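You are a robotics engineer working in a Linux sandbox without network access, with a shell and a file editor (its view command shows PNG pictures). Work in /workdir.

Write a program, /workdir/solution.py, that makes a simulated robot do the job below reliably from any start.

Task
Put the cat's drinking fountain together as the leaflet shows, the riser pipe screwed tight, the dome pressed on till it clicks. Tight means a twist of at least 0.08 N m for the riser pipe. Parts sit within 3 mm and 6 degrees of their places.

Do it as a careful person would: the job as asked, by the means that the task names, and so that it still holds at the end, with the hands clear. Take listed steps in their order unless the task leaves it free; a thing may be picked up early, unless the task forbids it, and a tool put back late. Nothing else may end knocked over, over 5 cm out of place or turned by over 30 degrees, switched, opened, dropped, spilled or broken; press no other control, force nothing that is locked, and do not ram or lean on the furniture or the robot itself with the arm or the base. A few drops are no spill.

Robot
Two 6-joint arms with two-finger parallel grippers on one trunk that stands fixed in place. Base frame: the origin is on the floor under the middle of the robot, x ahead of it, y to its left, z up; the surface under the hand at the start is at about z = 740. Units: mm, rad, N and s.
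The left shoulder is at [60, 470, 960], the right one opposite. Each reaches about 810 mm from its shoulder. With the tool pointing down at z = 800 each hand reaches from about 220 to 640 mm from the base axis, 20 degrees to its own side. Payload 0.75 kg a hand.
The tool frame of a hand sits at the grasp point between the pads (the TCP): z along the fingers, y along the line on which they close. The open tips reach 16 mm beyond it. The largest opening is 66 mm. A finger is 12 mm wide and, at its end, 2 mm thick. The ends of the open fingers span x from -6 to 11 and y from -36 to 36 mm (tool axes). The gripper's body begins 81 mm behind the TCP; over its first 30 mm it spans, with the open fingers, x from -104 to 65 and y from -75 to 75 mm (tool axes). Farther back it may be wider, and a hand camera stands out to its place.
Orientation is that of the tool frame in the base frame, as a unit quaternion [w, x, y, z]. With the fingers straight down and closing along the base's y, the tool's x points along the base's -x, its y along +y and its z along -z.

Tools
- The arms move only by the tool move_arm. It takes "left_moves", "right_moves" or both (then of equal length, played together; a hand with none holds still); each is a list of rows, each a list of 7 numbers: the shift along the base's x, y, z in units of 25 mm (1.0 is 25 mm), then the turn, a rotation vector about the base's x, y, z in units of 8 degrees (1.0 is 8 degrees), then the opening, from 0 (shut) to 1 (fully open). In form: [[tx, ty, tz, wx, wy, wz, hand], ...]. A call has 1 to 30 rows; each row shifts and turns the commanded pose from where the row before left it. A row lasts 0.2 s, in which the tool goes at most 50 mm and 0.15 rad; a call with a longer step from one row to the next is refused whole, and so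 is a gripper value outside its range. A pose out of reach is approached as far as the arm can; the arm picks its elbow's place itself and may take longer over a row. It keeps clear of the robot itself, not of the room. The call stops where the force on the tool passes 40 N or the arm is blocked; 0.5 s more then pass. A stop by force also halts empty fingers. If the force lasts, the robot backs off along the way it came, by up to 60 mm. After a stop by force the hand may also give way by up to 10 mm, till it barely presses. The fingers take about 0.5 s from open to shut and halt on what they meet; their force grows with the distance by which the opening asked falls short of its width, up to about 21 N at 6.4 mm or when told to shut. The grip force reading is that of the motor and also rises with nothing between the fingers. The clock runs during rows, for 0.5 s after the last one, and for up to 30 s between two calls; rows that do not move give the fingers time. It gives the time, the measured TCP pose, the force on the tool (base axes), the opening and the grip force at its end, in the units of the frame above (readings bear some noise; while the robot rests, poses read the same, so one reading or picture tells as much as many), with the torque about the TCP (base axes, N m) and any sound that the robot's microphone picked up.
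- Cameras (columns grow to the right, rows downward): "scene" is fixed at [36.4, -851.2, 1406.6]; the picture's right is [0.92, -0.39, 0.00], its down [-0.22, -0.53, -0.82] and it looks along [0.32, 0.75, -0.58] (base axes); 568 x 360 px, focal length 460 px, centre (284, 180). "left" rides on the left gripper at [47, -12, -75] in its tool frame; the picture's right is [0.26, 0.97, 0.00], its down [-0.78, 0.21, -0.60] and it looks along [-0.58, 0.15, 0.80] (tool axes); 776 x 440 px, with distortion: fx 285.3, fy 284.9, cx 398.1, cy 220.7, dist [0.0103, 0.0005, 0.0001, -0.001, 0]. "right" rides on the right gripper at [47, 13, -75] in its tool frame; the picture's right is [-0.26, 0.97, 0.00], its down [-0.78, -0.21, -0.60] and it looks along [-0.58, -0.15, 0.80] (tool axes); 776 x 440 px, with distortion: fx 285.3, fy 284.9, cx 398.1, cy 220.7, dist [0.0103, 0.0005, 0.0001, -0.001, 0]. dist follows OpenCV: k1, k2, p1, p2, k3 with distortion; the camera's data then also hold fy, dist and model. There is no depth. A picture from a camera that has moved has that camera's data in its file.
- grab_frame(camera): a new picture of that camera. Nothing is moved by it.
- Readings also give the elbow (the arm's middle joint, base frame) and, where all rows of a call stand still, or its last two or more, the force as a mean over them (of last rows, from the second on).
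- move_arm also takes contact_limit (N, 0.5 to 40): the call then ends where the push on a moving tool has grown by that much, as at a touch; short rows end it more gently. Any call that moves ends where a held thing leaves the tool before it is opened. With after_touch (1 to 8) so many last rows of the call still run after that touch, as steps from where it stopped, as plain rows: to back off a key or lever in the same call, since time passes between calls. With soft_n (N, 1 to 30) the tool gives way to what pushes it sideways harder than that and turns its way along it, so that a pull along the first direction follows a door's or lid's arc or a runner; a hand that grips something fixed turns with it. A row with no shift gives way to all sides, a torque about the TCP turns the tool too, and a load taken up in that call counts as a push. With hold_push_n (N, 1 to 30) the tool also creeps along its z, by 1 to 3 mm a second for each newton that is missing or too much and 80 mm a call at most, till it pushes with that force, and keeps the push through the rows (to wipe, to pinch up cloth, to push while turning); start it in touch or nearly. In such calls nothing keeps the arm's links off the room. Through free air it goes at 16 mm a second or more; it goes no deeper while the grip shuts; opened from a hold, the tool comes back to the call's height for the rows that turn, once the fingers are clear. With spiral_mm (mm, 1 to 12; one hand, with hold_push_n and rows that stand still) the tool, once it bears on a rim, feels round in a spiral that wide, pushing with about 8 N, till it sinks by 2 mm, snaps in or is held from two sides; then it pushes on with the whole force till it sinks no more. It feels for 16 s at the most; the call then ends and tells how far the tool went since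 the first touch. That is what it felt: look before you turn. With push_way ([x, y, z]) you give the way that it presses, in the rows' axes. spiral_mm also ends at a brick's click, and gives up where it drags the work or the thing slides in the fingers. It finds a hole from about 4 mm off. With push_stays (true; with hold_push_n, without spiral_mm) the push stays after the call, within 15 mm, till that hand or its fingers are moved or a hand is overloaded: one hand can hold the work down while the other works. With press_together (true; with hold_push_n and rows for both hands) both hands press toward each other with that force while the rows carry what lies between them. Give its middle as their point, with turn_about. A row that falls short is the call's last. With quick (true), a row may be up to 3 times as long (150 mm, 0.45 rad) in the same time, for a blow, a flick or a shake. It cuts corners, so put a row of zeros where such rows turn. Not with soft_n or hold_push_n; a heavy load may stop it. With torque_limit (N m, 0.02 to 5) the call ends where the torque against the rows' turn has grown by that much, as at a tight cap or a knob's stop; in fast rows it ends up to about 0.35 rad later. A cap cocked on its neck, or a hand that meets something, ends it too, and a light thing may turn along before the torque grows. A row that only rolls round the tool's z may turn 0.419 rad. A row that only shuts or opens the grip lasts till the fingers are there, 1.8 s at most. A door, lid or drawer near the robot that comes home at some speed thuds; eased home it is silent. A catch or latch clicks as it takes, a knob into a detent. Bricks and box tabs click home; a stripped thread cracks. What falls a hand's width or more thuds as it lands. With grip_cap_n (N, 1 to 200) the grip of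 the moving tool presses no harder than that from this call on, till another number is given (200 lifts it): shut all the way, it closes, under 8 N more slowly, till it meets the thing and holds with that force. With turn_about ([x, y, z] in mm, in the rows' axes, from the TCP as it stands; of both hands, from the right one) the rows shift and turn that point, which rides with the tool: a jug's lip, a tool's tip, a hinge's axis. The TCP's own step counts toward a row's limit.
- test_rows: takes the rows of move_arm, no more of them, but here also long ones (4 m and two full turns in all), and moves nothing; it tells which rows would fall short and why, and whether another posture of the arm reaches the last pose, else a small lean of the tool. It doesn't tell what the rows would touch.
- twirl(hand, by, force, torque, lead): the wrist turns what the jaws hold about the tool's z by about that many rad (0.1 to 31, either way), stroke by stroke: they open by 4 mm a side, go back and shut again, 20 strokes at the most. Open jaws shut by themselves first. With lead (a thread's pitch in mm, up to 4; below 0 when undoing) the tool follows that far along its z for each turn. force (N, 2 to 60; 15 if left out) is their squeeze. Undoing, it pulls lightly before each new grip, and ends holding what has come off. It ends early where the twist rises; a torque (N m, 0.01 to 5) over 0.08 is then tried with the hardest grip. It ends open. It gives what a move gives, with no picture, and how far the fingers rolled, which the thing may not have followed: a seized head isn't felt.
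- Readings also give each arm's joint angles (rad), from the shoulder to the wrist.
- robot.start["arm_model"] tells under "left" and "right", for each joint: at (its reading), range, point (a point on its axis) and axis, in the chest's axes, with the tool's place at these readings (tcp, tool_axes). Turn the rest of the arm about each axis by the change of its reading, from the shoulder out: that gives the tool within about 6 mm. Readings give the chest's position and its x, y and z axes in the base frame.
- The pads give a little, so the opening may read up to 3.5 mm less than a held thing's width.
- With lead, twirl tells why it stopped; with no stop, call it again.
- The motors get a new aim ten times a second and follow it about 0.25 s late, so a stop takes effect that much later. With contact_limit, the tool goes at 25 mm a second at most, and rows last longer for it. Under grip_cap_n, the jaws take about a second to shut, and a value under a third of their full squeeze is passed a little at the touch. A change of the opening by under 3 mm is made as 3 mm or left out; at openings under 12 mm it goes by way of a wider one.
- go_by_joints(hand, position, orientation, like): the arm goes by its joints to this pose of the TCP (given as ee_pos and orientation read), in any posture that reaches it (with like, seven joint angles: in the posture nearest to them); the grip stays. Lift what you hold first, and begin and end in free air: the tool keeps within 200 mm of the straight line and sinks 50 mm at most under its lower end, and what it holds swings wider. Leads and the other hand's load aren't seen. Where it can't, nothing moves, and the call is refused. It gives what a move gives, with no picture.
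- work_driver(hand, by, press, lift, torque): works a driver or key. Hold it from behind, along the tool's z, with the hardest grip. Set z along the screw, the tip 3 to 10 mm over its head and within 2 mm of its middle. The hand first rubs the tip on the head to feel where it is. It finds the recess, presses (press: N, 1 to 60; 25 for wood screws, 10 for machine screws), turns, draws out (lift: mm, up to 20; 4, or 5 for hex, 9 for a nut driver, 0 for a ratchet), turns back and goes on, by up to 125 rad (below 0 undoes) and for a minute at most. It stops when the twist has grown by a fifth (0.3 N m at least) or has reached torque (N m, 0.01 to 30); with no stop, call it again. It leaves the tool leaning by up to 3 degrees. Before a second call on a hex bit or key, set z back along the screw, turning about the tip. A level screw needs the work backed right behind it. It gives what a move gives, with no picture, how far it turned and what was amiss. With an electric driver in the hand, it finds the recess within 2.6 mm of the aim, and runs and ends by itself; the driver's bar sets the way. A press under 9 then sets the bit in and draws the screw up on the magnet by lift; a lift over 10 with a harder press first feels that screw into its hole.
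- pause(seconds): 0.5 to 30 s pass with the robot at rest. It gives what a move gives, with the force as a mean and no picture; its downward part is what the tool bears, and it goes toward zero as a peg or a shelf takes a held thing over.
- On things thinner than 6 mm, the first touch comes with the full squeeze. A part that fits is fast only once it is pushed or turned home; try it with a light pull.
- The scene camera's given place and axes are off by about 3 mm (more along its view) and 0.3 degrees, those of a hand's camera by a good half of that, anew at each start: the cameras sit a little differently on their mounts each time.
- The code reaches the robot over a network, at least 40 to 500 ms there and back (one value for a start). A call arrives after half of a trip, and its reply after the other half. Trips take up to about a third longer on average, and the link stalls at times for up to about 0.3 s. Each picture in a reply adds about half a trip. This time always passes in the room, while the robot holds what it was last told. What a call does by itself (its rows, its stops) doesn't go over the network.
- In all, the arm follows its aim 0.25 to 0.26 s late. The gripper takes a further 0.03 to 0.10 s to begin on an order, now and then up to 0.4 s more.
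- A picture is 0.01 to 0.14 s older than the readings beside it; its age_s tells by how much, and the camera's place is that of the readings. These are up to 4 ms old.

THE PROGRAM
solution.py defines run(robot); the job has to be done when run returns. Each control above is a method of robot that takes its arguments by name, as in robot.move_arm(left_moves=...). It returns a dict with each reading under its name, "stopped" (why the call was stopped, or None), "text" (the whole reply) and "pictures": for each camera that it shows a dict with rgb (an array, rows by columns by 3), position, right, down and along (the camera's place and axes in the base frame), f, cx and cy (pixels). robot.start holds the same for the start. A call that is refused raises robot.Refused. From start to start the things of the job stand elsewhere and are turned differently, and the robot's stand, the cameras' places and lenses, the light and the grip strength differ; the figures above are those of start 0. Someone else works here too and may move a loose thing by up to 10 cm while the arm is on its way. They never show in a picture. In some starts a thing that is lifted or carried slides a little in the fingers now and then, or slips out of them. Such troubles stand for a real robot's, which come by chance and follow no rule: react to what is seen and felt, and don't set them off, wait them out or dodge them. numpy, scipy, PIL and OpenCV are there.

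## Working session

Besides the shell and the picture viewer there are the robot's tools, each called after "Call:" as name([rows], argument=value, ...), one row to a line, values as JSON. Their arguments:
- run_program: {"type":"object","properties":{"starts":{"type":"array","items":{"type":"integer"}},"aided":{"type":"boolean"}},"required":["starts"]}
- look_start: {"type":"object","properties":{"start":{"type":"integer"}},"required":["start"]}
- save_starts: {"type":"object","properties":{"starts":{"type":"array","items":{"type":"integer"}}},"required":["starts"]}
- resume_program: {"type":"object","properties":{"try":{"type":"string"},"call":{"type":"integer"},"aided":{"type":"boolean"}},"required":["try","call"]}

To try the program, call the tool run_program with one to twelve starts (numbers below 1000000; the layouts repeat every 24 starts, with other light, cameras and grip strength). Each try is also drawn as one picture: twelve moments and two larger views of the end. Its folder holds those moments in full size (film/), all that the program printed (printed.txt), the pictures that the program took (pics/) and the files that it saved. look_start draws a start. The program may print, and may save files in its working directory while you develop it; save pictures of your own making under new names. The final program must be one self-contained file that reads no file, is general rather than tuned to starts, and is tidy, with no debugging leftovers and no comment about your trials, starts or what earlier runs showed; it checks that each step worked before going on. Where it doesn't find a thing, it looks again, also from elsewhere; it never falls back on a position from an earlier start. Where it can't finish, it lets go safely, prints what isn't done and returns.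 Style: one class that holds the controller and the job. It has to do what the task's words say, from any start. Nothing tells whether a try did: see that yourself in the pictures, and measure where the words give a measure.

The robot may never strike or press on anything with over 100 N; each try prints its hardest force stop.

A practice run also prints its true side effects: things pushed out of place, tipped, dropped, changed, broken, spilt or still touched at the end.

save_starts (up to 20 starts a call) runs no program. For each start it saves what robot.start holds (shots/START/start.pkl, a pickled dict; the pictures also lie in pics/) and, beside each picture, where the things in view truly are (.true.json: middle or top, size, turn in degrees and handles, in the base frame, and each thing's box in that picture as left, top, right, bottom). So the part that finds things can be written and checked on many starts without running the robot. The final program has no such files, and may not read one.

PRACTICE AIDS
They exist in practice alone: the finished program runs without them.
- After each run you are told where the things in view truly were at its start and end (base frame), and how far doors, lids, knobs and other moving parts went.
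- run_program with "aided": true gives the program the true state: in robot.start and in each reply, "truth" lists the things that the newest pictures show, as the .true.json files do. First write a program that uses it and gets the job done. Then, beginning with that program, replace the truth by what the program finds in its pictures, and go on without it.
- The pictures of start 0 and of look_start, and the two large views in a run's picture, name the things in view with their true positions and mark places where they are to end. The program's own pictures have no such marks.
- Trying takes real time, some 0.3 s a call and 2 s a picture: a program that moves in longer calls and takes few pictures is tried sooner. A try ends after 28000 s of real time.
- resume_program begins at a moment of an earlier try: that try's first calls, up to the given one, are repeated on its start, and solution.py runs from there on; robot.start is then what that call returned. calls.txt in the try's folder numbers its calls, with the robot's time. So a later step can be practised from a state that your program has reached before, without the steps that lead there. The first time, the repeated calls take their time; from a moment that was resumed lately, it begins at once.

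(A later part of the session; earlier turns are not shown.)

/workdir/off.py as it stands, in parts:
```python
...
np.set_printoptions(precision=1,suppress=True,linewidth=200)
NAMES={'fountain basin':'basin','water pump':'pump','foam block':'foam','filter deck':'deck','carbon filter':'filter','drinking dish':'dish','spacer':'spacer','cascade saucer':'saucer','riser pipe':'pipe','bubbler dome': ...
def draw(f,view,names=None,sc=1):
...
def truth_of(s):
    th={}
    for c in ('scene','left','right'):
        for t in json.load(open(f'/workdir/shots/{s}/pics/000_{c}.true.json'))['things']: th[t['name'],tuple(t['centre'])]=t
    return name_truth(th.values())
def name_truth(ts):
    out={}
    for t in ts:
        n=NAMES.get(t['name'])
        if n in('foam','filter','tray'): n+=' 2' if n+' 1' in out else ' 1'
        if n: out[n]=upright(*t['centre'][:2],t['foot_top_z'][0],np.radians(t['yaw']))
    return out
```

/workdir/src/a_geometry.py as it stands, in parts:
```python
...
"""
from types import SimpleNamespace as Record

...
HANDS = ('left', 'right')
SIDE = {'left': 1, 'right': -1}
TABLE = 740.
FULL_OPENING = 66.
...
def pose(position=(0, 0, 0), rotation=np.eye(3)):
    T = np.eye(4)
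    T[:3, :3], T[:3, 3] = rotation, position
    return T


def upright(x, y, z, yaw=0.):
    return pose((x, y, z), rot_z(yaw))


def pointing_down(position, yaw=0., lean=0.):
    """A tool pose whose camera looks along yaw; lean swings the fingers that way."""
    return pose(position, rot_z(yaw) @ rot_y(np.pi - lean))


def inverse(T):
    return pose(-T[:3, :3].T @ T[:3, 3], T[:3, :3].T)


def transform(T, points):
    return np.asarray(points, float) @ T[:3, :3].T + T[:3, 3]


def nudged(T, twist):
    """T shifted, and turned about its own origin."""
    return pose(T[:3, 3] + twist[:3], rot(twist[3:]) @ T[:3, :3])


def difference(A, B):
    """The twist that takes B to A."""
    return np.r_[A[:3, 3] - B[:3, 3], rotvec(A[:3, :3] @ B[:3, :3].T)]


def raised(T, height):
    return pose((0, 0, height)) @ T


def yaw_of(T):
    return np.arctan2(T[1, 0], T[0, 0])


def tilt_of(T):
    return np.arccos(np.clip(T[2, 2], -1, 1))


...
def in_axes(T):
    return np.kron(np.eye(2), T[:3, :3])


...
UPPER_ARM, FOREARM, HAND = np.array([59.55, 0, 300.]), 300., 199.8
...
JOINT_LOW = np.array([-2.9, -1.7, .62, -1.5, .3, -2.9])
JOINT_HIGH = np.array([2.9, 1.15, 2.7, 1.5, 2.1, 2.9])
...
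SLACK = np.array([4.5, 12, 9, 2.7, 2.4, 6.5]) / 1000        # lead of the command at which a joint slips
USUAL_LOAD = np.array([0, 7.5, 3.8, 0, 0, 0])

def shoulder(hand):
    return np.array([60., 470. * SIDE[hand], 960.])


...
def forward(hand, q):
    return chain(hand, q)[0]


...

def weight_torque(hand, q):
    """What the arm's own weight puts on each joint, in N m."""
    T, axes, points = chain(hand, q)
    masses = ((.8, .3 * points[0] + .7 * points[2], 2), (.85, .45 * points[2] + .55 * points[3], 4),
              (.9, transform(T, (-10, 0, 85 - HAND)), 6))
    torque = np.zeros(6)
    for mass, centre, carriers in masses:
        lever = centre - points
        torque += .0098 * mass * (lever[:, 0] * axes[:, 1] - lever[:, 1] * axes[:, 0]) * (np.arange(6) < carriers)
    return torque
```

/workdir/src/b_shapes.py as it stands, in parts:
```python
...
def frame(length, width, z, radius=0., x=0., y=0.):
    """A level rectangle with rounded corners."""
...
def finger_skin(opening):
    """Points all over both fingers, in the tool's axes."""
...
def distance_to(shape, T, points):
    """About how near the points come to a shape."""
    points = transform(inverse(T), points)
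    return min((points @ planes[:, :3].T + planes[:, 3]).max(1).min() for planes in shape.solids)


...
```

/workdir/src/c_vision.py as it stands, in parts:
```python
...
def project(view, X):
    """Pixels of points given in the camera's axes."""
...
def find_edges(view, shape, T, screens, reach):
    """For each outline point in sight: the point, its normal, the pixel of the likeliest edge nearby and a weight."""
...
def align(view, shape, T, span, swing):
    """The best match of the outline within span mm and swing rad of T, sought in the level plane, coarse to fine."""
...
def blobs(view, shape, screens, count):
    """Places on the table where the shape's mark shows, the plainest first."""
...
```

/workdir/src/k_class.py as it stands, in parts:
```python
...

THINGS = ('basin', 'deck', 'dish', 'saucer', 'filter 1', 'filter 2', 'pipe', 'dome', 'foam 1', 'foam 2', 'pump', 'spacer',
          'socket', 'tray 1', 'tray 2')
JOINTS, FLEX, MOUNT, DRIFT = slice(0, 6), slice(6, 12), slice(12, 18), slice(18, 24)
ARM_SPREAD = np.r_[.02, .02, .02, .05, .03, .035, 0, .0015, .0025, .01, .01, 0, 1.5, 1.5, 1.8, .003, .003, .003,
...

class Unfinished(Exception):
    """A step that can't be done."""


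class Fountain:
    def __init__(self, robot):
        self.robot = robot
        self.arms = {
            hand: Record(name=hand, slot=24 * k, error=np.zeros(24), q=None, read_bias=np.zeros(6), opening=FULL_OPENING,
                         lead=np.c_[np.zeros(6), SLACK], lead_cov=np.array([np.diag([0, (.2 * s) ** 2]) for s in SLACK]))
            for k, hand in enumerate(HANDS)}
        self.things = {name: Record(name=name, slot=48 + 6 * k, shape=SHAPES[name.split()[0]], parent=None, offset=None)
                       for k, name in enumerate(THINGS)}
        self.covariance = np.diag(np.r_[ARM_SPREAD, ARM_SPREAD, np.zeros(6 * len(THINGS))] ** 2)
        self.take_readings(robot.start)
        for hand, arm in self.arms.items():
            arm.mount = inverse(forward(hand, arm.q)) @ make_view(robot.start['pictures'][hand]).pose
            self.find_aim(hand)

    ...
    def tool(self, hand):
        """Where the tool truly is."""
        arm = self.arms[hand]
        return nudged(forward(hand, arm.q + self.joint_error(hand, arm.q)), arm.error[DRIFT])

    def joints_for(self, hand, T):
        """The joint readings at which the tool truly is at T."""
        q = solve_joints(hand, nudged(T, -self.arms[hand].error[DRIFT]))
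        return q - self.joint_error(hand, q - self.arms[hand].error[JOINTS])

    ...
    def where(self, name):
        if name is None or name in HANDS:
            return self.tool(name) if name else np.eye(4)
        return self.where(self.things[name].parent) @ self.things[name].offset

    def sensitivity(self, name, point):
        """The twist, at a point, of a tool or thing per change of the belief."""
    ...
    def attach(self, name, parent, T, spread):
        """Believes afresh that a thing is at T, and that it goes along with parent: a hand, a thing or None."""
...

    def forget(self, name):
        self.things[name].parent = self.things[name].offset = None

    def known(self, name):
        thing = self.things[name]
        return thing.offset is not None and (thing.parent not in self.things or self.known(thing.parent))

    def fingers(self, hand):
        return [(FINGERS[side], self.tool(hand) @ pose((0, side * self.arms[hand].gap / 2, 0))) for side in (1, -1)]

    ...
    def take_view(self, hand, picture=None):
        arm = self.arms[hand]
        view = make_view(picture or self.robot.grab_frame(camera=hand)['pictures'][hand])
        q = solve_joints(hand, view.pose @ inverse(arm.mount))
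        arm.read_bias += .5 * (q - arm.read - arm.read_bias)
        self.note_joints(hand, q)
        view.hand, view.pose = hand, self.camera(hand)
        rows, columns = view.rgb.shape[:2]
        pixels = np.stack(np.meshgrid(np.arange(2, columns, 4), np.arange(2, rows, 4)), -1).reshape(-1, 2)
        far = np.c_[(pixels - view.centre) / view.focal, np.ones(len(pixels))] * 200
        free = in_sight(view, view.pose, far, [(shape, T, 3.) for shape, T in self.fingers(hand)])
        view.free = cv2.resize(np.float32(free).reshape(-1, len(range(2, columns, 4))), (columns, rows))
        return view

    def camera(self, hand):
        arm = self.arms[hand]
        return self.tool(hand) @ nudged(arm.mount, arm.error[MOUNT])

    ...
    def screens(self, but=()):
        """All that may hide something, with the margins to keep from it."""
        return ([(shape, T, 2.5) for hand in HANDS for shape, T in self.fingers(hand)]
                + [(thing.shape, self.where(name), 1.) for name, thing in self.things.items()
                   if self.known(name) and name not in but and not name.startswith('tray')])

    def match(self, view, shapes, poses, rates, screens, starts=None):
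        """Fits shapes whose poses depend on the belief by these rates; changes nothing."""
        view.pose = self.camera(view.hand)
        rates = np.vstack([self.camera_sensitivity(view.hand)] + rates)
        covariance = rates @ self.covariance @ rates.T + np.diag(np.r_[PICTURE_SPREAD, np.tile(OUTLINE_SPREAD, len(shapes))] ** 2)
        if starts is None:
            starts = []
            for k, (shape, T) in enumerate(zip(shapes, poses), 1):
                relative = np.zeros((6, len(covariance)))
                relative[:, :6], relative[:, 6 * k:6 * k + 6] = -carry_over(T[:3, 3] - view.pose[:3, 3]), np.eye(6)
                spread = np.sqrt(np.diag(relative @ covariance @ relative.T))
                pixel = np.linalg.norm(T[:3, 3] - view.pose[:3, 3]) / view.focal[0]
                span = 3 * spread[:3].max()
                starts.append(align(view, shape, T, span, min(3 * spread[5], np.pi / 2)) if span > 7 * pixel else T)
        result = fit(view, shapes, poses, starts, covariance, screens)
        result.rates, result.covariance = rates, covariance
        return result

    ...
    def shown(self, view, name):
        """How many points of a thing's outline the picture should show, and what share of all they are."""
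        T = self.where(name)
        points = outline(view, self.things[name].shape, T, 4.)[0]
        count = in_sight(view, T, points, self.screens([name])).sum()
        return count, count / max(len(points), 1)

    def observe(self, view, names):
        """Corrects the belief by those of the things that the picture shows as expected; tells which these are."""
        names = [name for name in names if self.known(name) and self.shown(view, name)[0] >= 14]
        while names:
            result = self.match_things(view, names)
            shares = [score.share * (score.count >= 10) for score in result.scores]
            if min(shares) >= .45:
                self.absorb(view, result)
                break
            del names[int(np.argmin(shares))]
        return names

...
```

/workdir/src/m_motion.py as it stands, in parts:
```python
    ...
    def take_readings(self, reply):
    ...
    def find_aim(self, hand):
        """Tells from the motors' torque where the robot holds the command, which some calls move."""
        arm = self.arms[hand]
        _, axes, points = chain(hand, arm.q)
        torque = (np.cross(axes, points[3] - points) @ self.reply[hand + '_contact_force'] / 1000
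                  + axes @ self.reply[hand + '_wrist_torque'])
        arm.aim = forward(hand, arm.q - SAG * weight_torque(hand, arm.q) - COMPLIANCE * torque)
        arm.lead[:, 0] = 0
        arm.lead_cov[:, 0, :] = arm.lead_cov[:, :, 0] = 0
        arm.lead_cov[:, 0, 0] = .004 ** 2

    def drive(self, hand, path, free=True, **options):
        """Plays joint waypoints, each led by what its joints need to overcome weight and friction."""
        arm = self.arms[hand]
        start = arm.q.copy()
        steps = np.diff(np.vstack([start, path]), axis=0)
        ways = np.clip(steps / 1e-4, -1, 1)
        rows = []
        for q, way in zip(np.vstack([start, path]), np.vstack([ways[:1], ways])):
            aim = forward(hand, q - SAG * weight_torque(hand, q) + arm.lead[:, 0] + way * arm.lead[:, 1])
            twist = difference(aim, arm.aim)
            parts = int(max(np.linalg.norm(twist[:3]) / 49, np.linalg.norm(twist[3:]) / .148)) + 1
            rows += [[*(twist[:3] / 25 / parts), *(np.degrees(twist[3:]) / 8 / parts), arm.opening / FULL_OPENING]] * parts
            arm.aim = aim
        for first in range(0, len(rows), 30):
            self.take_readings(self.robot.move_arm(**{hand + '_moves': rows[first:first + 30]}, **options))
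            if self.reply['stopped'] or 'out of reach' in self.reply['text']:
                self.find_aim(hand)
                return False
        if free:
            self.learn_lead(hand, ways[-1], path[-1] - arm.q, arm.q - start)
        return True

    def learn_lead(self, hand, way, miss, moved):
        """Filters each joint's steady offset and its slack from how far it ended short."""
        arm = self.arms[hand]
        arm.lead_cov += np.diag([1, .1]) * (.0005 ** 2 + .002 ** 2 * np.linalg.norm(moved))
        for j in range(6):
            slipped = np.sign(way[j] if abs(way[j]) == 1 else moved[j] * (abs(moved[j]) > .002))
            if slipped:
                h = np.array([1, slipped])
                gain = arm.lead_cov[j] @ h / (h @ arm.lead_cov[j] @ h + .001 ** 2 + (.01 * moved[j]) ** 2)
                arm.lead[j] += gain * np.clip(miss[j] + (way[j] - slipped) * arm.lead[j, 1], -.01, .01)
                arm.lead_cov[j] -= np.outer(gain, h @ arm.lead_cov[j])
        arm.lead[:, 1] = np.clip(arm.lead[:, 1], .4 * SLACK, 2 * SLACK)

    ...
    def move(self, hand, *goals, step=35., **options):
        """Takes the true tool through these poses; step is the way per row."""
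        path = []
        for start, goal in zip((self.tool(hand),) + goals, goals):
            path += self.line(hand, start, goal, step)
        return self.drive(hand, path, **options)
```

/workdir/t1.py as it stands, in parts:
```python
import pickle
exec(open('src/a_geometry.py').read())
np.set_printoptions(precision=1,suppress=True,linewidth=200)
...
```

```bash
cd /workdir; python - <<'E'
p='src/k_class.py'; s=open(p).read()
a=s.index("THINGS = ("); b=s.index("JOINTS, FLEX")
s=s[:a]+'''ORDER = ('pump', 'foam 1', 'foam 2', 'pipe', 'deck', 'filter 1', 'filter 2', 'dish', 'spacer', 'saucer', 'dome')
PARTS = ('basin', 'deck', 'dish', 'saucer', 'filter 1', 'filter 2', 'pipe', 'dome', 'foam 1', 'foam 2', 'pump', 'spacer')
TRAYS = {'tray 1': 'deck', 'tray 2': 'dish'}
THINGS = PARTS + tuple(TRAYS) + ('socket',)
'''+s[b:]
s=s.replace('''

class Unfinished(Exception):
    """A step that can't be done."""
''','''SAFE_HEIGHT = 925.
PAD = np.array([3.8, 0, 10.])


def task(on, seats, entry, width, hold, force, yaws=(0, np.pi), leans=(0, .1, .2, .3, .4, .5), pad=PAD):
    """How a part goes in: its seats on another part, how far above them it first meets something, and how it is held."""
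    return Record(on=on, seats=seats, entry=entry, width=width, hold=hold, force=force, yaws=yaws, leans=leans, pad=pad)


ROUND = np.arange(24) * np.pi / 12
TASKS = {
    'pump': task('basin', [(0, 0, 4)], 12, 36, (0, 0, 22), 200),
    'foam': task('basin', [(34.55, 0, 4), (-34.55, 0, 4)], 12, 34, (0, 0, 21), 4),
    'pipe': task('pump', [(0, 0, 32.4)], 9, 16, (0, 0, 72), 200, ROUND, (0,), np.array([0, 0, 10.])),
    'deck': task('basin', [(0, 0, 40)], 91, 30, (0, 0, 13), 200, ROUND),
    'filter': task('deck', [(55, 0, 4.6), (-55, 0, 4.6)], 4.2, 45, (-20, 0, 10), 12, (np.pi / 2, -np.pi / 2), (.26, .35, .45)),
    'dish': task('basin', [(0, 0, 57)], 74, 29.4, (0, 0, 19), 200, ROUND),
    'spacer': task('dish', [(0, 0, 26)], 48, 26.8, (0, 0, 13), 15, ROUND),
    'saucer': task('spacer', [(0, 0, 22)], 26, 26.8, (0, 0, 14), 15, ROUND),
    'dome': task('pipe', [(0, 0, 87)], 8, 39.6, (0, 0, 9), 200, ROUND),
}
''')
s=s.replace("shape=SHAPES[name.split()[0]], parent=None, offset=None)","shape=SHAPES[name.split()[0]], task=TASKS.get(name.split()[0]),\n                                    parent=None, offset=None, seat=None)")
s=s.replace("        self.take_readings(robot.start)\n","        self.done = []\n        self.take_readings(robot.start)\n")
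s=s.replace('''    def forget(self, name):''','''    def loosen(self, name, spread):
        """Allows for a thing's having moved."""
        own = self.things[name].slot + np.arange(6)
        axes = in_axes(self.where(self.things[name].parent))
        self.covariance[np.ix_(own, own)] += axes.T @ np.diag(np.square(spread)) @ axes

    def forget(self, name):''')
s=s.replace("def match(self, view, shapes, poses, rates, screens, starts=None):","def match(self, view, shapes, poses, rates, screens, starts=None, **options):")
s=s.replace("fit(view, shapes, poses, starts, covariance, screens)","fit(view, shapes, poses, starts, covariance, screens, **options)")
s=s.replace("if self.known(name) and name not in but and not name.startswith('tray')])","if self.known(name) and name not in but and name not in TRAYS])")
a=s.index("    def observe(")
s=s[:a]+'''    def calibrate_camera(self, view):
        """Tells from the open fingers how the camera sits on its hand."""
        shapes, poses = map(list, zip(*self.fingers(view.hand)))
        rates = [self.sensitivity(view.hand, T[:3, 3]) for T in poses]
        result = self.match(view, shapes, poses, rates, [], poses, reaches=(16, 10, 6, 3.5, 2))
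        if min(score.share for score in result.scores) > .75 and result.surprise < 40:
            self.absorb(view, result)
            return True
        return False

    def observe(self, view, names=PARTS):
        """Corrects the belief by those of the things that the picture shows as expected; tells which these are."""
        names = [name for name in names if self.known(name) and self.shown(view, name)[0] >= 16
                 and np.linalg.norm(self.where(name)[:3, 3] - view.pose[:3, 3]) < 520]
        while names:
            result = self.match_things(view, names)
            shares = [score.share * (score.count >= 12) for score in result.scores]
            if min(shares) >= .6:
                self.absorb(view, result)
                break
            del names[int(np.argmin(shares))]
        return names

    def ground(self, name, x, y):
        """The height of what a loose thing stands on, and the doubt about it."""
        if name == 'basin' or name in TRAYS:
            return TABLE, .1
        if name in TRAYS.values():
            return TABLE + 4, .3
        trays = [distance_to(SHAPES['tray'], self.where(tray), [(x, y, TABLE + 2)]) for tray in TRAYS if self.known(tray)]
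        if min(trays, default=1) < 0:
            return TABLE + 4, .3
        return (TABLE, .3) if len(trays) == 2 else (TABLE + 2, 2)

    def detect(self, view, name):
        """Seeks a thing that stands anywhere in the picture."""
        shape = self.things[name].shape
        self.forget(name)
        if name in TRAYS:
            places, span = [self.where(TRAYS[name])[:2, 3]] * self.known(TRAYS[name]), 100
        else:
            places, span = blobs(view, shape, self.screens(), 3), shape.mark[4]
        best = None
        for x, y in places:
            T = align(view, shape, upright(x, y, self.ground(name, x, y)[0]), span, np.pi / 2)
            T[2, 3], doubt = self.ground(name, *T[:2, 3])
            spread = [30, 30, doubt, .002, .002, .3]
            self.attach(name, None, T, spread)
            result = self.match_things(view, [name], [T])
            score, visible = result.scores[0], self.shown(view, name)[1]
            if score.count >= 16 and visible > .6 and score.share > (best[0] if best else .7) and result.surprise < 30:
                best = score.share, T, spread, result
        self.forget(name)
        if best:
            self.attach(name, None, *best[1:3])
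            self.absorb(view, best[3])
        return bool(best)

    def sight(self, hand, *names):
        """Takes a picture and tells whether it shows these things, allowing for their having shifted a little."""
        view = self.take_view(hand)
        seen = self.observe(view)
        for name in names:
            for size in (3, 10):
                if name not in seen and self.known(name):
                    tipping = .01 * size * (self.things[name].parent is not None)
                    self.loosen(name, [size, size, 50 * tipping, tipping, tipping, .02 * size])
                    seen += self.observe(view, [name])
        return all(name in seen for name in names)

'''
open(p,'w').write(s)

p='src/m_motion.py'; s=open(p).read()
s=s.replace("        ways = np.clip(steps / 1e-4, -1, 1)\n","        ways = np.sign(steps) * np.clip(np.abs(steps).sum(0) / .003, 0, 1)\n")
s=s.replace("+ .001 ** 2 + (.01","+ SCATTER[j] ** 2 + (.01")
s+='''
    def grip(self, hand, opening, force=200):
        self.arms[hand].opening = opening
        self.take_readings(self.robot.move_arm(**{hand + '_moves': [[0] * 6 + [opening / FULL_OPENING]]}, grip_cap_n=force))

    def travel(self, hand, goal, height=SAFE_HEIGHT):
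        """Goes to a pose by way of a safe height, with the other hand out of the way."""
        for other in HANDS:
            if other != hand and SIDE[other] * self.tool(other)[1, 3] < 340:
                self.move(other, *self.route(other, pointing_down((290, 400 * SIDE[other], 990)), SAFE_HEIGHT))
        return self.move(hand, *self.route(hand, goal, height))

    def route(self, hand, goal, height):
        ends = self.tool(hand), goal
        return [within_reach(hand, raised(T, height - T[2, 3])) for T in ends if T[2, 3] < height] + [goal]

    def reaches(self, hand, T, margin=0.):
        q = self.joints_for(hand, T)
        return (q > JOINT_LOW + margin).all() and (q < JOINT_HIGH - margin).all()

    def room(self, T, opening, but):
        """How far the fingers of a tool at T stay from the things around."""
        points = transform(T, finger_skin(opening))
        return min([distance_to(thing.shape, self.where(name), points) for name, thing in self.things.items()
                    if self.known(name) and name not in but and name not in TRAYS
                    and np.linalg.norm(self.where(name)[:2, 3] - T[:2, 3]) < thing.shape.radius + 80], default=50)

'''
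open(p,'w').write(s)
p='src/a_geometry.py'; s=open(p).read()
s=s.replace("USUAL_LOAD =","SCATTER = np.array([2.5, 3, 5, 3, 4, 4]) / 1000             # how far from its aim a joint comes to rest\nUSUAL_LOAD =")
s=s.replace('''def weight_torque(''','''def within_reach(hand, T, reach=580.):
    """The pose, drawn level toward the shoulder as far as need be."""
    d = T[:3, 3] - T[:3, 2] * HAND - shoulder(hand)
    share = min(1, np.sqrt(reach ** 2 - d[2] ** 2) / np.hypot(*d[:2]))
    return pose((*(share - 1) * d[:2], 0)) @ T


def weight_torque(''')
open(p,'w').write(s)
E
cat > src/p_job.py <<'E'
    # ----------------------------------------------------------------------------------------- finding

    def survey(self, wanted, thorough=False):
        """Looks over the table, from more and more places, till the wanted things are found."""
        first = [(300, 270, 1000, .26, -.25, FULL_OPENING), (370, 270, 1000, .26, 0, 0), (490, 270, 990, .26, 0, 0),
                 (380, 90, 980, .6, -.15, FULL_OPENING)]
        more = [(240, 270, 1000, .26, 0, 0), (530, 270, 1000, .26, .17, 0), (330, 430, 980, 0, -.25, FULL_OPENING),
                (450, 400, 930, 0, -.1, FULL_OPENING), (430, 180, 930, .4, -.1, FULL_OPENING), (260, 60, 960, 1, -.2, FULL_OPENING)]
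        for places in (first, more):
            for hand in HANDS:
                arm = self.arms[hand]
                for x, y, z, yaw, lean, opening in places:
                    if all(map(self.known, wanted)) and not (thorough and places is first):
                        return True
                    arm.opening = opening
                    self.travel(hand, within_reach(hand, pointing_down((x, y * SIDE[hand], z), -yaw * SIDE[hand], lean)))
                    view = self.take_view(hand)
                    if opening and not arm.calibrated:
                        arm.calibrated = self.calibrate_camera(view)
                    self.observe(view)
                    for name in wanted:
                        if not self.known(name):
                            self.detect(view, name)
        return all(map(self.known, wanted))

    def approach(self, name, plan):
        """Brings a hand over a loose part as plan(name) says, and follows the part if it has been moved."""
        for _ in range(5):
            if not self.known(name) and not self.survey([name]):
                raise RuntimeError(f"I can't find the {name}")
            way = plan(name)
            hand, expected = way.hand, self.where(name)
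            self.arms[hand].opening = FULL_OPENING
            self.travel(hand, raised(expected @ way.grip, 45))
            self.loosen(name, [1, 1, 0, 0, 0, .01])
            if self.sight(hand, name):
                change = difference(self.where(name), expected)
                if np.linalg.norm(change[:2]) < 12 and (abs(change[5]) < .15 or self.things[name].shape.is_round):
                    return way
            else:
                self.travel(hand, within_reach(hand, pose((0, 0, 170)) @ expected @ way.grip))
                view = self.take_view(hand)
                self.forget(name)
                self.observe(view)
                self.detect(view, name)
        raise RuntimeError(f"I can't get a good look at the {name}")

    def take_hold(self, name, way, width, force):
        """Goes down onto a part and shuts the fingers; tells whether it is between them."""
        hand = way.hand
        self.arms[hand].opening = way.opening
        self.move(hand, raised(self.where(name) @ way.grip, 14), step=15)
        self.loosen(name, [.5, .5, 0, 0, 0, .005])
        if not self.sight(hand, name):
            return False
        for _ in range(3):
            goal = self.where(name) @ way.grip
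            if not self.move(hand, goal, step=6):
                return False
            if np.abs(difference(self.tool(hand), goal)[:3]).max() < 1.3:
                break
        self.grip(hand, 0, force)
        return -5 < self.arms[hand].gap - width < 2

    def let_go(self, hand, opening, height=45):
        self.grip(hand, opening)
        self.move(hand, within_reach(hand, raised(self.tool(hand), height), 592), step=12)

    # ------------------------------------------------------------------------------------------- basin

    def basin_clearance(self, T):
        """How far the basin at T would be from the trays, the loose parts and the robot's base."""
        corners = frame(200, 150, 3, 12)
        rim = transform(T, np.vstack([corners + s * (np.roll(corners, 1, 0) - corners) for s in np.arange(0, 1, .125)]))
        gaps = [distance_to(thing.shape, self.where(name), rim[:, :3] * [1, 1, 0] + [0, 0, self.where(name)[2, 3] + 3])
                - (0 if name in TRAYS else 20) for name, thing in self.things.items()
                if self.known(name) and name != 'basin' and self.where(name)[2, 3] < TABLE + 3]
        return min(gaps + [rim[:, 0].min() - 180])

    def plan_drag(self, name):
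        """A spot for the basin that both hands reach from above, a free way there and a hold on its wall."""
        start = self.where(name)
        spots = []
        for x, y, turn in product((275, 290, 305, 320), range(-60, 61, 15), np.radians(range(-75, 76, 15))):
            spot = upright(x, y, TABLE, yaw_of(start) + turn)
            stretch = np.hypot(x - 60, 470 + abs(y))
            if stretch < 565:
                spots.append((.1 * stretch + 8 * abs(turn) + max(0, 25 - self.basin_clearance(spot)) * 2, spot))
        best = np.inf, None
        for cost, spot in sorted(spots, key=lambda s: s[0])[:25]:
            for aside in (0, 20, -20, 40, -40):
                twist = difference(spot, start)
                path = [nudged(start, s * twist + [0, aside * np.sin(np.pi * s), 0, 0, 0, 0]) for s in np.arange(1, 7) / 6]
                total = cost + .1 * abs(aside) + 3 * max(0, 15 - min(map(self.basin_clearance, path)))
                if total < best[0]:
                    best = total, path
        path, holds = best[1], []
        for hand, wall, along, sense, lean in product(HANDS, range(4), (0, 25, -25, 50, -50), (0, np.pi), np.arange(0, .7, .1)):
            side = upright(0, 0, 0, wall * np.pi / 2)
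            grip = side @ pointing_down((along, 98.7 if wall % 2 else 73.7, 53), sense, lean) @ pose(-PAD)
            if abs(along) < (45 if wall % 2 else 70) and all(self.reaches(hand, T @ grip, .03) for T in [raised(start, 45), start] + path):
                arm = (start @ grip)[:2, 3] - start[:2, 3]
                pull = path[-1][:2, 3] - start[:2, 3]
                twisting = np.linalg.norm(arm) - arm @ pull / (np.linalg.norm(pull) + 1e-9)
                holds.append((twisting + 150 * lean + .5 * abs(along), Record(hand=hand, grip=grip, opening=36, path=path)))
        if not holds:
            raise RuntimeError("I can't reach the basin")
        return min(holds, key=lambda h: h[0])[1]

    def draw_basin_near(self):
        """Slides the basin to where both hands can work in it from above."""
        for _ in range(5):
            x, y = self.where('basin')[:2, 3]
            if np.hypot(x - 60, 470 + abs(y)) < 572:
                return
            way = self.approach('basin', self.plan_drag)
            hand = way.hand
            if self.take_hold('basin', way, 2.5, 200):
                held = inverse(self.where('basin')) @ self.tool(hand)
                self.drive(hand, [self.joints_for(hand, T @ held) for T in between([self.where('basin')] + way.path, 5)], free=False)
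                T = self.tool(hand) @ inverse(held)
                self.attach('basin', None, upright(*T[:2, 3], TABLE, yaw_of(T)), [10, 10, .1, .002, .002, .15])
            self.let_go(hand, 36)
            self.arms[hand].opening = FULL_OPENING
            self.travel(hand, within_reach(hand, pointing_down((*self.where('basin')[:2, 3], 900), -SIDE[hand], -.2)))
            if not self.sight(hand, 'basin') and not self.survey(['basin']):
                break
        raise RuntimeError("I can't draw the basin near")

E
python - <<'E'
p='/workdir/src/a_geometry.py'; s=open(p).read()
s=s.replace("from types import","from itertools import product\nfrom types import")
s=s.replace('''def raised(''','''def between(poses, count):
    """So many even steps from each pose to the next."""
    return [nudged(A, difference(B, A) * k / count) for A, B in zip(poses, poses[1:]) for k in range(1, count + 1)]


def raised(''')
open(p,'w').write(s)
p='/workdir/src/k_class.py'; s=open(p).read()
s=s.replace("opening=FULL_OPENING,\n","opening=FULL_OPENING,\n                         calibrated=False,\n")
open(p,'w').write(s)
E
cat > dev.py <<'E'

# ------------------------------------------------------------------------------------ development only
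import pickle, time, traceback, os
np.set_printoptions(precision=1, suppress=True, linewidth=200)
NAMES={'fountain basin':'basin','water pump':'pump','foam block':'foam','filter deck':'deck','carbon filter':'filter','drinking dish':'dish','spacer':'spacer','cascade saucer':'saucer','riser pipe':'pipe','bubbler dome':'dome'}
def tw(t): return np.r_[t[:3], np.degrees(t[3:])]
def overlay(f, view, sc=1):
    im=cv2.resize(view.rgb.astype(np.uint8),None,fx=sc,fy=sc,interpolation=cv2.INTER_CUBIC); view.pose=f.camera(view.hand)
    for n in f.things:
        if not f.known(n): continue
        s,T=f.things[n].shape,f.where(n)
        P,_,m,w=find_edges(view,s,T,f.screens([n]),2.5); uv=project(view,transform(inverse(view.pose)@T,P))
        for u,mm,ww in zip(uv,m,w): cv2.circle(im,tuple(np.round(((u+.5)*sc-.5)*8).astype(int)),7,(0,255,0) if ww>.2 and np.linalg.norm(u-mm)<1.2 else (255,0,0),-1,cv2.LINE_AA,3)
    return im
class Tap:
    def __init__(s, robot, n=0): s.r=robot; s.start=robot.start; s.n=n; s.log=[]; s.Refused=robot.Refused; s.truth=None; s.before=None
    def __getattr__(s, name):
        def call(**k):
            if s.before: s.before()
            r=getattr(s.r,name)(**k); s.n+=1
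            e=dict(r); e['pictures']={c:{a:b for a,b in p.items() if a!='rgb'} for c,p in r.get('pictures',{}).items()}
            s.log.append((s.n,name,k,e))
            if name=='grab_frame' and 'truth' in r: s.truth=r['truth']
            extra=[l for l in r.get('text','').split('\n') if l and not l.startswith(('left','right','chest','clock','truth'))]
            if name!='grab_frame' and (extra or r.get('stopped')): print(f'   [{s.n}] {name}',r.get('stopped'),extra)
            return r
        return call
class Dev(Fountain):
    pending=None; last=None
    def flush(s):
        if s.pending:
            n,v=s.pending; s.pending=None; os.makedirs('ov',exist_ok=True); im=overlay(s,v)
            cv2.putText(im,str(n),(5,430),0,.7,(255,255,0),2); cv2.imwrite(f'ov/{n:03d}.jpg',im[...,::-1],[1,92])
    def take_view(s,hand,picture=None):
        v=super().take_view(hand,picture); s.pending=s.robot.n,v; return v
    def match(s,*a,**k): s.last=super().match(*a,**k); return s.last
    def match_things(s,view,names,starts=None):
        r=super().match_things(view,names,starts); r.names=list(names)
        if VERBOSE and starts is None: print('        try',[(n,c.count,round(float(c.share),2)) for n,c in zip(names,r.scores)],round(r.surprise))
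        elif VERBOSE and r.scores[0].share>.5: print('        cand',names,r.poses[0][:2,3],r.scores[0].count,round(float(r.scores[0].share),2),round(r.surprise),round(s.shown(view,names[0])[1],2))
        return r
    def absorb(s,view,r):
        print(f'   [{s.robot.n}] {view.hand} saw',' '.join(f'{n}:{c.count}/{c.share:.2f}' for n,c in zip(getattr(r,'names',['f','f']),r.scores)),'S',round(r.surprise),'cam',tw(difference(r.camera,view.pose))); super().absorb(view,r)
    def drive(s,hand,path,*a,**k):
        ok=super().drive(hand,path,*a,**k); arm=s.arms[hand]
        print(f'   [{s.robot.n}] {hand} at',s.tool(hand)[:3,3],'miss',tw(difference(forward(hand,arm.q),forward(hand,path[-1]))),'gap',arm.gap,'F',s.reply[hand+'_contact_force'],'t',s.reply['clock'],'' if ok else 'STOPPED'); return ok
    def grip(s,hand,opening,*a,**k):
        super().grip(hand,opening,*a,**k); print(f'   [{s.robot.n}] {hand} grip',opening,'gap',s.arms[hand].gap,s.reply[hand+'_grip_force'])
    def compare(s):
        for n in PARTS:
            ts=[t for t in s.robot.truth or [] if NAMES.get(t['name'])==n.split()[0]]
            if s.known(n) and ts:
                T=s.where(n); t=min(ts,key=lambda t:np.hypot(*(T[:2,3]-t['centre'][:2])))
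                if np.hypot(*(T[:2,3]-t['centre'][:2]))<60: print('      truth',n,t['centre'],t['foot_top_z'],t['yaw'],t['tilt'],'err',T[:3,3]-[*t['centre'][:2],t['foot_top_z'][0]],round((np.degrees(yaw_of(T))-t['yaw']+90)%180-90,1))
    def checkpoint(s,tag):
        s.flush(); s.compare(); print(f'=== {tag} at call {s.robot.n}, t {s.reply["clock"]}')
        pickle.dump({k:v for k,v in s.__dict__.items() if k not in('robot','pending','last','reply')},open(f'state_{s.robot.n}.pkl','wb'))
    def draw_basin_near(s): s.checkpoint('basin'); super().draw_basin_near()
    def install(s,name):
        s.checkpoint(name)
        if name==STOP: raise SystemExit
        super().install(name)
def run(robot):
    if RESUME:
        f=Dev.__new__(Dev); f.__dict__.update(pickle.load(open(RESUME[0],'rb'))); f.robot=Tap(robot,RESUME[1]); f.reply=robot.start
        for n,t in f.things.items(): t.shape=SHAPES[n.split()[0]]; t.task=TASKS.get(n.split()[0])
    else: f=Dev(Tap(robot))
    f.robot.before=f.flush
    try: f.work()
    except SystemExit: pass
    except Exception: traceback.print_exc(file=__import__('sys').stdout)
    f.checkpoint('end')
    for a in f.arms.values(): print(a.error*np.r_[[1000]*12,1,1,1,[1000]*3,1,1,1,[1000]*3],(a.lead*1000).T.ravel())
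    st=dict(robot.start); st['pictures']={c:{a:b for a,b in p.items() if a!='rgb'} for c,p in st.get('pictures',{}).items()}
    pickle.dump((st,f.robot.log),open('log.pkl','wb'))
E
cat > src/z_run.py <<'E'
    def work(self):
        if not self.done:
            self.survey(('basin', 'deck', 'dish', *TRAYS) + PARTS[3:], thorough=True)
        self.draw_basin_near()
E
cat > build.py <<'E'
import glob,sys,argparse
a=argparse.ArgumentParser(); a.add_argument('-r',nargs=2); a.add_argument('-s'); a.add_argument('-v',action='store_true'); a.add_argument('-f',action='store_true'); a=a.parse_args()
src=''.join(open(f).read() for f in sorted(glob.glob('/workdir/src/*.py')))
if not a.f:
    res=(glob.glob(f'/workdir/runs/{a.r[0]}*/state_{a.r[1]}.pkl')[0],int(a.r[1])) if a.r else None
    src+=f'\nRESUME={res!r}; STOP={a.s!r}; VERBOSE={a.v}\n'+open('/workdir/dev.py').read()
compile(src,'s','exec'); open('/workdir/solution.py','w').write(src)
E
python build.py -v
cat > t7.py <<'E'
from off import *
for s in range(24):
    f=Fountain(Record(start=pickle.load(open(f'shots/{s}/start.pkl','rb')))); tr=truth_of(s)
    ts=[n for n in tr if n[:4]=='tray']
    if len(ts)==1: T=tr[ts[0]]; tr['tray 2']=pose((0,-580*np.sign(T[1,3]),0))@T
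    for n,T in tr.items(): f.attach(n,None,T,[.5]*6)
    t=time.time(); w=f.plan_drag('basin'); B=tr['basin']
    print(s,B[:2,3],w.hand,w.grip[:3,3],round(np.pi-tilt_of(w.grip),2),w.path[-1][:2,3],round(np.degrees(yaw_of(inverse(B)@w.path[-1]))),np.array([f.basin_clearance(T) for T in [B]+w.path]),round(time.time()-t,1))
E
OMP_NUM_THREADS=1 python t7.py
```

```text
0 [585. -87.] right [-28.8  73.7  63. ] 0.0 [290. -45.] 15 [26.6 25.6 27.6 34.3 33.3 16.3 27.6] 0.5
1 [538. -28.] right [98.7 -3.8 63. ] 0.0 [320.   0.] 0 [49.8 45.2 40.5 35.8 31.2 26.5 33.1] 0.5
2 [604.  37.] left [98.7 -0.4 63.7] 0.4 [320.   0.] 15 [15.6 24.3 33.3 45.4 42.3 39.4 32.2] 0.4
3 [580. -70.] right [ -2.8 -73.7  63.3] 0.1 [305. -30.] 0 [26.1 27.2 19.2 20.5 18.1 17.6 30.7] 0.4
4 [587. -96.] right [-98.7   3.8  63. ] 0.0 [305. -30.] 0 [52. 63. 56. 45. 34. 23. 25.] 0.5
5 [550.  -3.] right [ -0.7 -73.7  63.7] 0.3 [290.  -0.] 0 [ 8.9 18.4 25.2 28.  25.6 18.6 33.5] 0.5
6 [482.  11.] left [-98.7  -3.8  63. ] 0.0 [305.   0.] 0 [21.  22.8 24.7 26.5 28.3 30.2 25. ] 0.6
7 [506. -53.] right [  3.8 -73.7  63. ] 0.0 [290. -45.] 15 [ 0.6 21.3 32.9 31.3 39.3 20.7 27.6] 0.5
8 [561. -57.] right [98.7 22.2 63.3] 0.1 [320. -30.] 15 [ 6.  23.7 36.3 38.8 45.9 38.9 26.4] 0.5
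9 [530. -67.] right [ -3.8 -73.7  63. ] 0.0 [290. -45.] 0 [21.9 37.5 26.6 26.  36.1 23.5 32. ] 0.5
10 [559. -69.] right [ 3.8 73.7 63. ] 0.0 [320. -30.] 15 [11.5 23.5 15.2 15.3 15.7 19.1 28.1] 0.5
11 [555.  20.] right [-49.3  73.7  63.7] 0.3 [320.  15.] 0 [16.9 17.8 18.6 19.4 19.6 32.9 24.8] 0.4
12 [590. -81.] right [ 46.2 -73.7  63. ] 0.0 [320.   0.] 0 [20.8 18.3 17.2 21.2 22.1 15.5 31.6] 0.4
13 [595.  98.] left [  2.8 -73.7  63.3] 0.1 [305.  15.] 15 [ 2.1 18.2 34.5 29.4 17.5 18.9 38.5] 0.5
14 [553. -74.] right [ 21.2 -73.7  63. ] 0.0 [290. -45.] 15 [13.8 17.8 19.4 21.1 22.8 19.  27.6] 0.6
15 [522.  12.] right [98.7 21.2 63. ] 0.0 [320.   0.] 0 [55.5 53.5 51.5 50.6 51.  50.1 36.8] 0.6
16 [521.  12.] left [-2.8 73.7 63.3] 0.1 [305.   0.] 0 [25.7 29.5 33.4 31.7 27.8 25.8 38.5] 0.6
17 [542. -70.] right [98.7 -3.8 63. ] 0.0 [320. -30.] -15 [46.  35.9 25.8 23.7 22.2 26.7 24.3] 0.5
18 [535.  17.] left [28.8 73.7 63. ] 0.0 [290.   0.] 0 [33.1 30.2 27.4 24.6 21.7 19.2 24.8] 0.5
19 [531. -96.] right [ -3.8 -73.7  63. ] 0.0 [290. -45.] 0 [20.1 28.6 29.1 24.4 21.7 17.  24.8] 0.5
20 [526. -66.] right [ -3.8 -73.7  63. ] 0.0 [290. -45.] -15 [ 9.5 18.6 25.1 27.1 23.9 16.3 27.1] 0.5
21 [568. 107.] left [ 98.7 -21.2  63. ] 0.0 [320.  30.] 15 [23.7 14.   9.4 14.3 14.  15.5 19.9] 0.5
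22 [552. -64.] right [-98.7   3.8  63. ] 0.0 [320. -30.] -30 [ 5.2 12.9 15.6 18.3 14.3 16.4 19.9] 0.5
23 [528.  27.] left [22.2 73.7 63.3] 0.1 [305.   0.] 0 [18.2 22.7 27.2 31.7 36.2 40.7 32. ] 0.5
```

Call:
run_program(starts=[0], aided=true)

```text
start 0: the program ran to its end; ended at 5 s after 3 calls; force stops 0; side effects: none; picture: runs/012_start0/film.png
truly, at the start (base frame, mm): fountain basin middle [585.0, -87.0, 771.0], turned 80.0 degrees; water pump middle [485.0, 124.0, 764.0], turned -82.0 degrees; foam block middle [426.0, 218.0, 759.0], turned 63.0 degrees; foam block middle [417.0, 107.0, 759.0], turned -84.0 degrees; filter deck middle [603.0, 207.0, 752.0], turned -90.0 degrees; carbon filter middle [452.0, 300.0, 751.0], turned -93.0 degrees; carbon filter middle [273.0, 160.0, 747.0], turned 143.0 degrees; drinking dish middle [600.0, -373.0, 757.0], turned -90.0 degrees; spacer middle [325.0, -378.0, 751.0], turned 77.0 degrees; cascade saucer middle [448.0, -301.0, 753.0], turned -90.0 degrees; riser pipe middle [423.0, -395.0, 791.0], turned -90.0 degrees; bubbler dome middle [445.0, -465.0, 755.0], turned -90.0 degrees; dish tray middle [535.0, -373.0, 749.0], turned -90.0 degrees; filter tray middle [535.0, 207.0, 745.0], turned -90.0 degrees
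truly, at the end (base frame, mm): fountain basin middle [585.0, -87.0, 771.0], turned 80.0 degrees; water pump middle [485.0, 124.0, 764.0], turned -82.0 degrees; foam block middle [426.0, 218.0, 759.0], turned 63.0 degrees; foam block middle [417.0, 107.0, 759.0], turned -84.0 degrees; filter deck middle [603.0, 207.0, 752.0], turned -90.0 degrees; carbon filter middle [452.0, 300.0, 751.0], turned -93.0 degrees; carbon filter middle [273.0, 160.0, 747.0], turned 143.0 degrees; drinking dish middle [600.0, -373.0, 757.0], turned -90.0 degrees; spacer middle [325.0, -378.0, 751.0], turned 77.0 degrees; cascade saucer middle [448.0, -301.0, 753.0], turned -90.0 degrees; riser pipe middle [423.0, -395.0, 791.0], turned -90.0 degrees; bubbler dome middle [445.0, -465.0, 755.0], turned -90.0 degrees; dish tray middle [535.0, -373.0, 749.0], turned -90.0 degrees; filter tray middle [535.0, 207.0, 745.0], turned -90.0 degrees
   [1] right at [ 290.3 -399.1  990.5] miss [ 0.3  0.9  0.5  0.1 -0.2  0.2] gap 66.1 F [4.2, 2.4, 2.4] t 2.4 
   [2] left at [300.3 270.5 998. ] miss [ 0.3  0.5 -2.   0.1  0.1  0.3] gap 66.1 F [4.8, -4.7, 0.3] t 4.8 
   [3] left saw f:92/0.99 f:101/0.93 S 5 cam [ 1.2  2.5  1.2 -0.1  0.   0.1]
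        cand ['deck'] [596.5 190.5] 299 0.96 2 1.0
   [3] left saw deck:299/0.96 S 2 cam [-3.  -4.4  4.2 -2.7  1.9  1. ]
        cand ['tray 1'] [525.9 191.3] 131 0.81 0 0.82
   [3] left saw tray 1:131/0.81 S 0 cam [-0.  -0.1  0.  -0.   0.   0. ]
Traceback (most recent call last):
  File "solution.py", line 1114, in run
    try: f.work()
         ~~~~~~^^
  File "solution.py", line 1042, in work
    self.survey(('basin', 'deck', 'dish', *TRAYS) + PARTS[3:], thorough=True)
    ~~~~~~~~~~~^^^^^^^^^^^^^^^^^^^^^^^^^^^^^^^^^^^^^^^^^^^^^^^^^^^^^^^^^^^^^^
  File "solution.py", line 933, in survey
    self.detect(view, name)
    ~~~~~~~~~~~^^^^^^^^^^^^
  File "solution.py", line 780, in detect
    places, span = [self.where(TRAYS[name])[:2, 3]] * self.known(TRAYS[name]), 100
                    ~~~~~~~~~~^^^^^^^^^^^^^
  File "solution.py", line 626, in where
    return self.where(self.things[name].parent) @ self.things[name].offset
           ~~~~~~~~~~~~~~~~~~~~~~~~~~~~~~~~~~~~~^~~~~~~~~~~~~~~~~~~~~~~~~~
ValueError: matmul: Input operand 1 does not have enough dimensions (has 0, gufunc core with signature (n?,k),(k,m?)->(n?,m?) requires 1)
      truth deck [603.0, 207.0, 752.0] [744.0, 761.0] -90.0 0 err [ -6.6 -16.5  -0. ] -2.3
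=== end at call 3, t 4.8
[  5.4  -3.6  -3.1 -58.    5.2  -0.3   0.    0.   -0.   -0.1  -0.1   0.   -0.2   2.7  -1.2   2.7   0.3  -0.9   0.    0.    0.   -0.    0.    0. ] [-0.9 -0.8 -0.8 -0.1  2.6  0.8  4.4 12.2  8.9  2.7  2.5  6.6]
[0. 0. 0. 0. 0. 0. 0. 0. 0. 0. 0. 0. 0. 0. 0. 0. 0. 0. 0. 0. 0. 0. 0. 0.] [-1.2  0.4  0.2  0.   0.9  1.1  4.6 11.9  9.   2.7  2.4  6.4]
```

```bash
cd /workdir; python - <<'E'
p='src/k_class.py'; s=open(p).read()
s=s.replace('''        if name in TRAYS:
            places, span = [self.where(TRAYS[name])[:2, 3]] * self.known(TRAYS[name]), 100
''','''        if not all(map(self.known, FOUND_AFTER.get(name, ()))):
            return False
        if name in TRAYS:
            places, span = [self.where(TRAYS[name])[:2, 3]], 100
''')
s=s.replace("THINGS = PARTS","FOUND_AFTER = {'tray 1': ['deck'], 'tray 2': ['dish'], 'spacer': ['deck', 'dish', 'saucer'], 'dome': ['saucer']}\nTHINGS = PARTS")
open(p,'w').write(s)
E
python build.py -v
```

```text
(no output)
```

Call:
run_program(starts=[0], aided=true)

```text
start 0: the program ran to its end; ended at 199 s after 105 calls; force stops 0; side effects: none; picture: runs/013_start0/film.png
truly, at the start (base frame, mm): fountain basin middle [585.0, -87.0, 771.0], turned 80.0 degrees; water pump middle [485.0, 124.0, 764.0], turned -82.0 degrees; foam block middle [426.0, 218.0, 759.0], turned 63.0 degrees; foam block middle [417.0, 107.0, 759.0], turned -84.0 degrees; filter deck middle [603.0, 207.0, 752.0], turned -90.0 degrees; carbon filter middle [452.0, 300.0, 751.0], turned -93.0 degrees; carbon filter middle [273.0, 160.0, 747.0], turned 143.0 degrees; drinking dish middle [600.0, -373.0, 757.0], turned -90.0 degrees; spacer middle [325.0, -378.0, 751.0], turned 77.0 degrees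; cascade saucer middle [448.0, -301.0, 753.0], turned -90.0 degrees; riser pipe middle [423.0, -395.0, 791.0], turned -90.0 degrees; bubbler dome middle [445.0, -465.0, 755.0], turned -90.0 degrees; dish tray middle [535.0, -373.0, 749.0], turned -90.0 degrees; filter tray middle [535.0, 207.0, 745.0], turned -90.0 degrees
truly, at the end (base frame, mm): fountain basin middle [298.0, -56.0, 771.0], turned 93.0 degrees; water pump middle [485.0, 124.0, 764.0], turned -82.0 degrees; foam block middle [426.0, 218.0, 759.0], turned 63.0 degrees; foam block middle [417.0, 107.0, 759.0], turned -84.0 degrees; filter deck middle [603.0, 207.0, 752.0], turned -90.0 degrees; carbon filter middle [452.0, 300.0, 751.0], turned -93.0 degrees; carbon filter middle [273.0, 160.0, 747.0], turned 143.0 degrees; drinking dish middle [600.0, -373.0, 757.0], turned -90.0 degrees; spacer middle [325.0, -378.0, 751.0], turned 77.0 degrees; cascade saucer middle [448.0, -301.0, 753.0], turned -90.0 degrees; riser pipe middle [423.0, -395.0, 791.0], turned -90.0 degrees; bubbler dome middle [445.0, -465.0, 755.0], turned -90.0 degrees; filter tray middle [535.0, 207.0, 745.0], turned -90.0 degrees; dish tray middle [535.0, -373.0, 749.0], turned -90.0 degrees
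, 0.5, -3.4] t 195.5 
   [104] right at [301.4 -56.4 899.7] miss [-1.1 -0.6 -0.2  0.1  0.2  0.5] gap 65.8 F [0.3, 0.4, 2.5] t 199.3 
        try [('basin', 334, 0.94), ('deck', 143, 0.91), ('saucer', 26, 1.0), ('filter 2', 57, 1.0), ('foam 1', 22, 1.0), ('foam 2', 26, 1.0), ('pump', 43, 0.95)] 4
   [105] right saw basin:334/0.94 deck:143/0.91 saucer:26/1.00 filter 2:57/1.00 foam 1:22/1.00 foam 2:26/1.00 pump:43/0.95 S 4 cam [-0.   0.1  0.4  0.   0.1  0. ]
Traceback (most recent call last):
  File "solution.py", line 1117, in run
    try: f.work()
         ~~~~~~^^
  File "solution.py", line 1046, in work
    self.draw_basin_near()
    ~~~~~~~~~~~~~~~~~~~~^^
  File "solution.py", line 1106, in draw_basin_near
    def draw_basin_near(s): s.checkpoint('basin'); super().draw_basin_near()
                                                   ~~~~~~~~~~~~~~~~~~~~~~~^^
  File "solution.py", line 1041, in draw_basin_near
    raise RuntimeError("I can't draw the basin near")
RuntimeError: I can't draw the basin near
      truth basin [298.0, -56.0, 771.0] [740.0, 802.0] 93.0 0 err [ 3.5  1.1 -0. ] 0.0
      truth deck [603.0, 207.0, 752.0] [744.0, 761.0] -90.0 0 err [3.2 2.5 0.1] 0.4
      truth dish [600.0, -373.0, 757.0] [744.0, 770.0] -90.0 0 err [5.7 1.7 0.8] 0.2
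      truth saucer [448.0, -301.0, 753.0] [744.0, 762.0] -90.0 0 err [5.  1.2 1.2] 88.7
      truth filter 1 [273.0, 160.0, 747.0] [740.0, 755.0] 143.0 0 err [3.4 0.5 1.1] 0.3
      truth filter 2 [452.0, 300.0, 751.0] [744.0, 759.0] -93.0 0 err [2.6 2.1 0.5] 0.3
      truth pipe [423.0, -395.0, 791.0] [744.0, 839.0] -90.0 0 err [5.5 1.1 1.2] 87.0
      truth dome [445.0, -465.0, 755.0] [744.0, 766.0] -90.0 0 err [5.8 0.9 1.4] 83.1
      truth foam 1 [426.0, 218.0, 759.0] [744.0, 774.0] 63.0 0 err [3.1 2.  0.5] 0.7
      truth foam 2 [417.0, 107.0, 759.0] [744.0, 774.0] -84.0 0 err [3.8 2.  0.4] 0.5
      truth pump [485.0, 124.0, 764.0] [744.0, 785.0] -82.0 0 err [3.5 2.2 0.2] 0.4
      truth spacer [325.0, -378.0, 751.0] [740.0, 762.0] 77.0 0 err [5.5 0.8 1.6] -76.7
=== end at call 105, t 199.3
[ 29.1  -3.6  -1.5 -62.   -0.7 -23.8   0.    0.    2.3   0.4  -5.7   0.    0.1   2.7  -0.9   2.6  -2.4  -1.   -0.    0.    0.    0.   -0.1   0. ] [-1.3 -4.3  0.8  0.   0.4  5.2  5.  10.9  8.8  1.7  1.   4.2]
[ -1.5  -8.3   5.4  15.6 -32.  -48.9   0.    0.3   0.6  -0.4  -3.9   0.   -0.8   0.3   0.2  -2.8  -4.6  -0.8  -0.2   0.1   0.4   0.3   0.9   0.5] [ 3.9 -0.7 -5.8 -4.6  3.9  6.7  3.4 12.3  7.4  1.4  1.5  2.6]
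```

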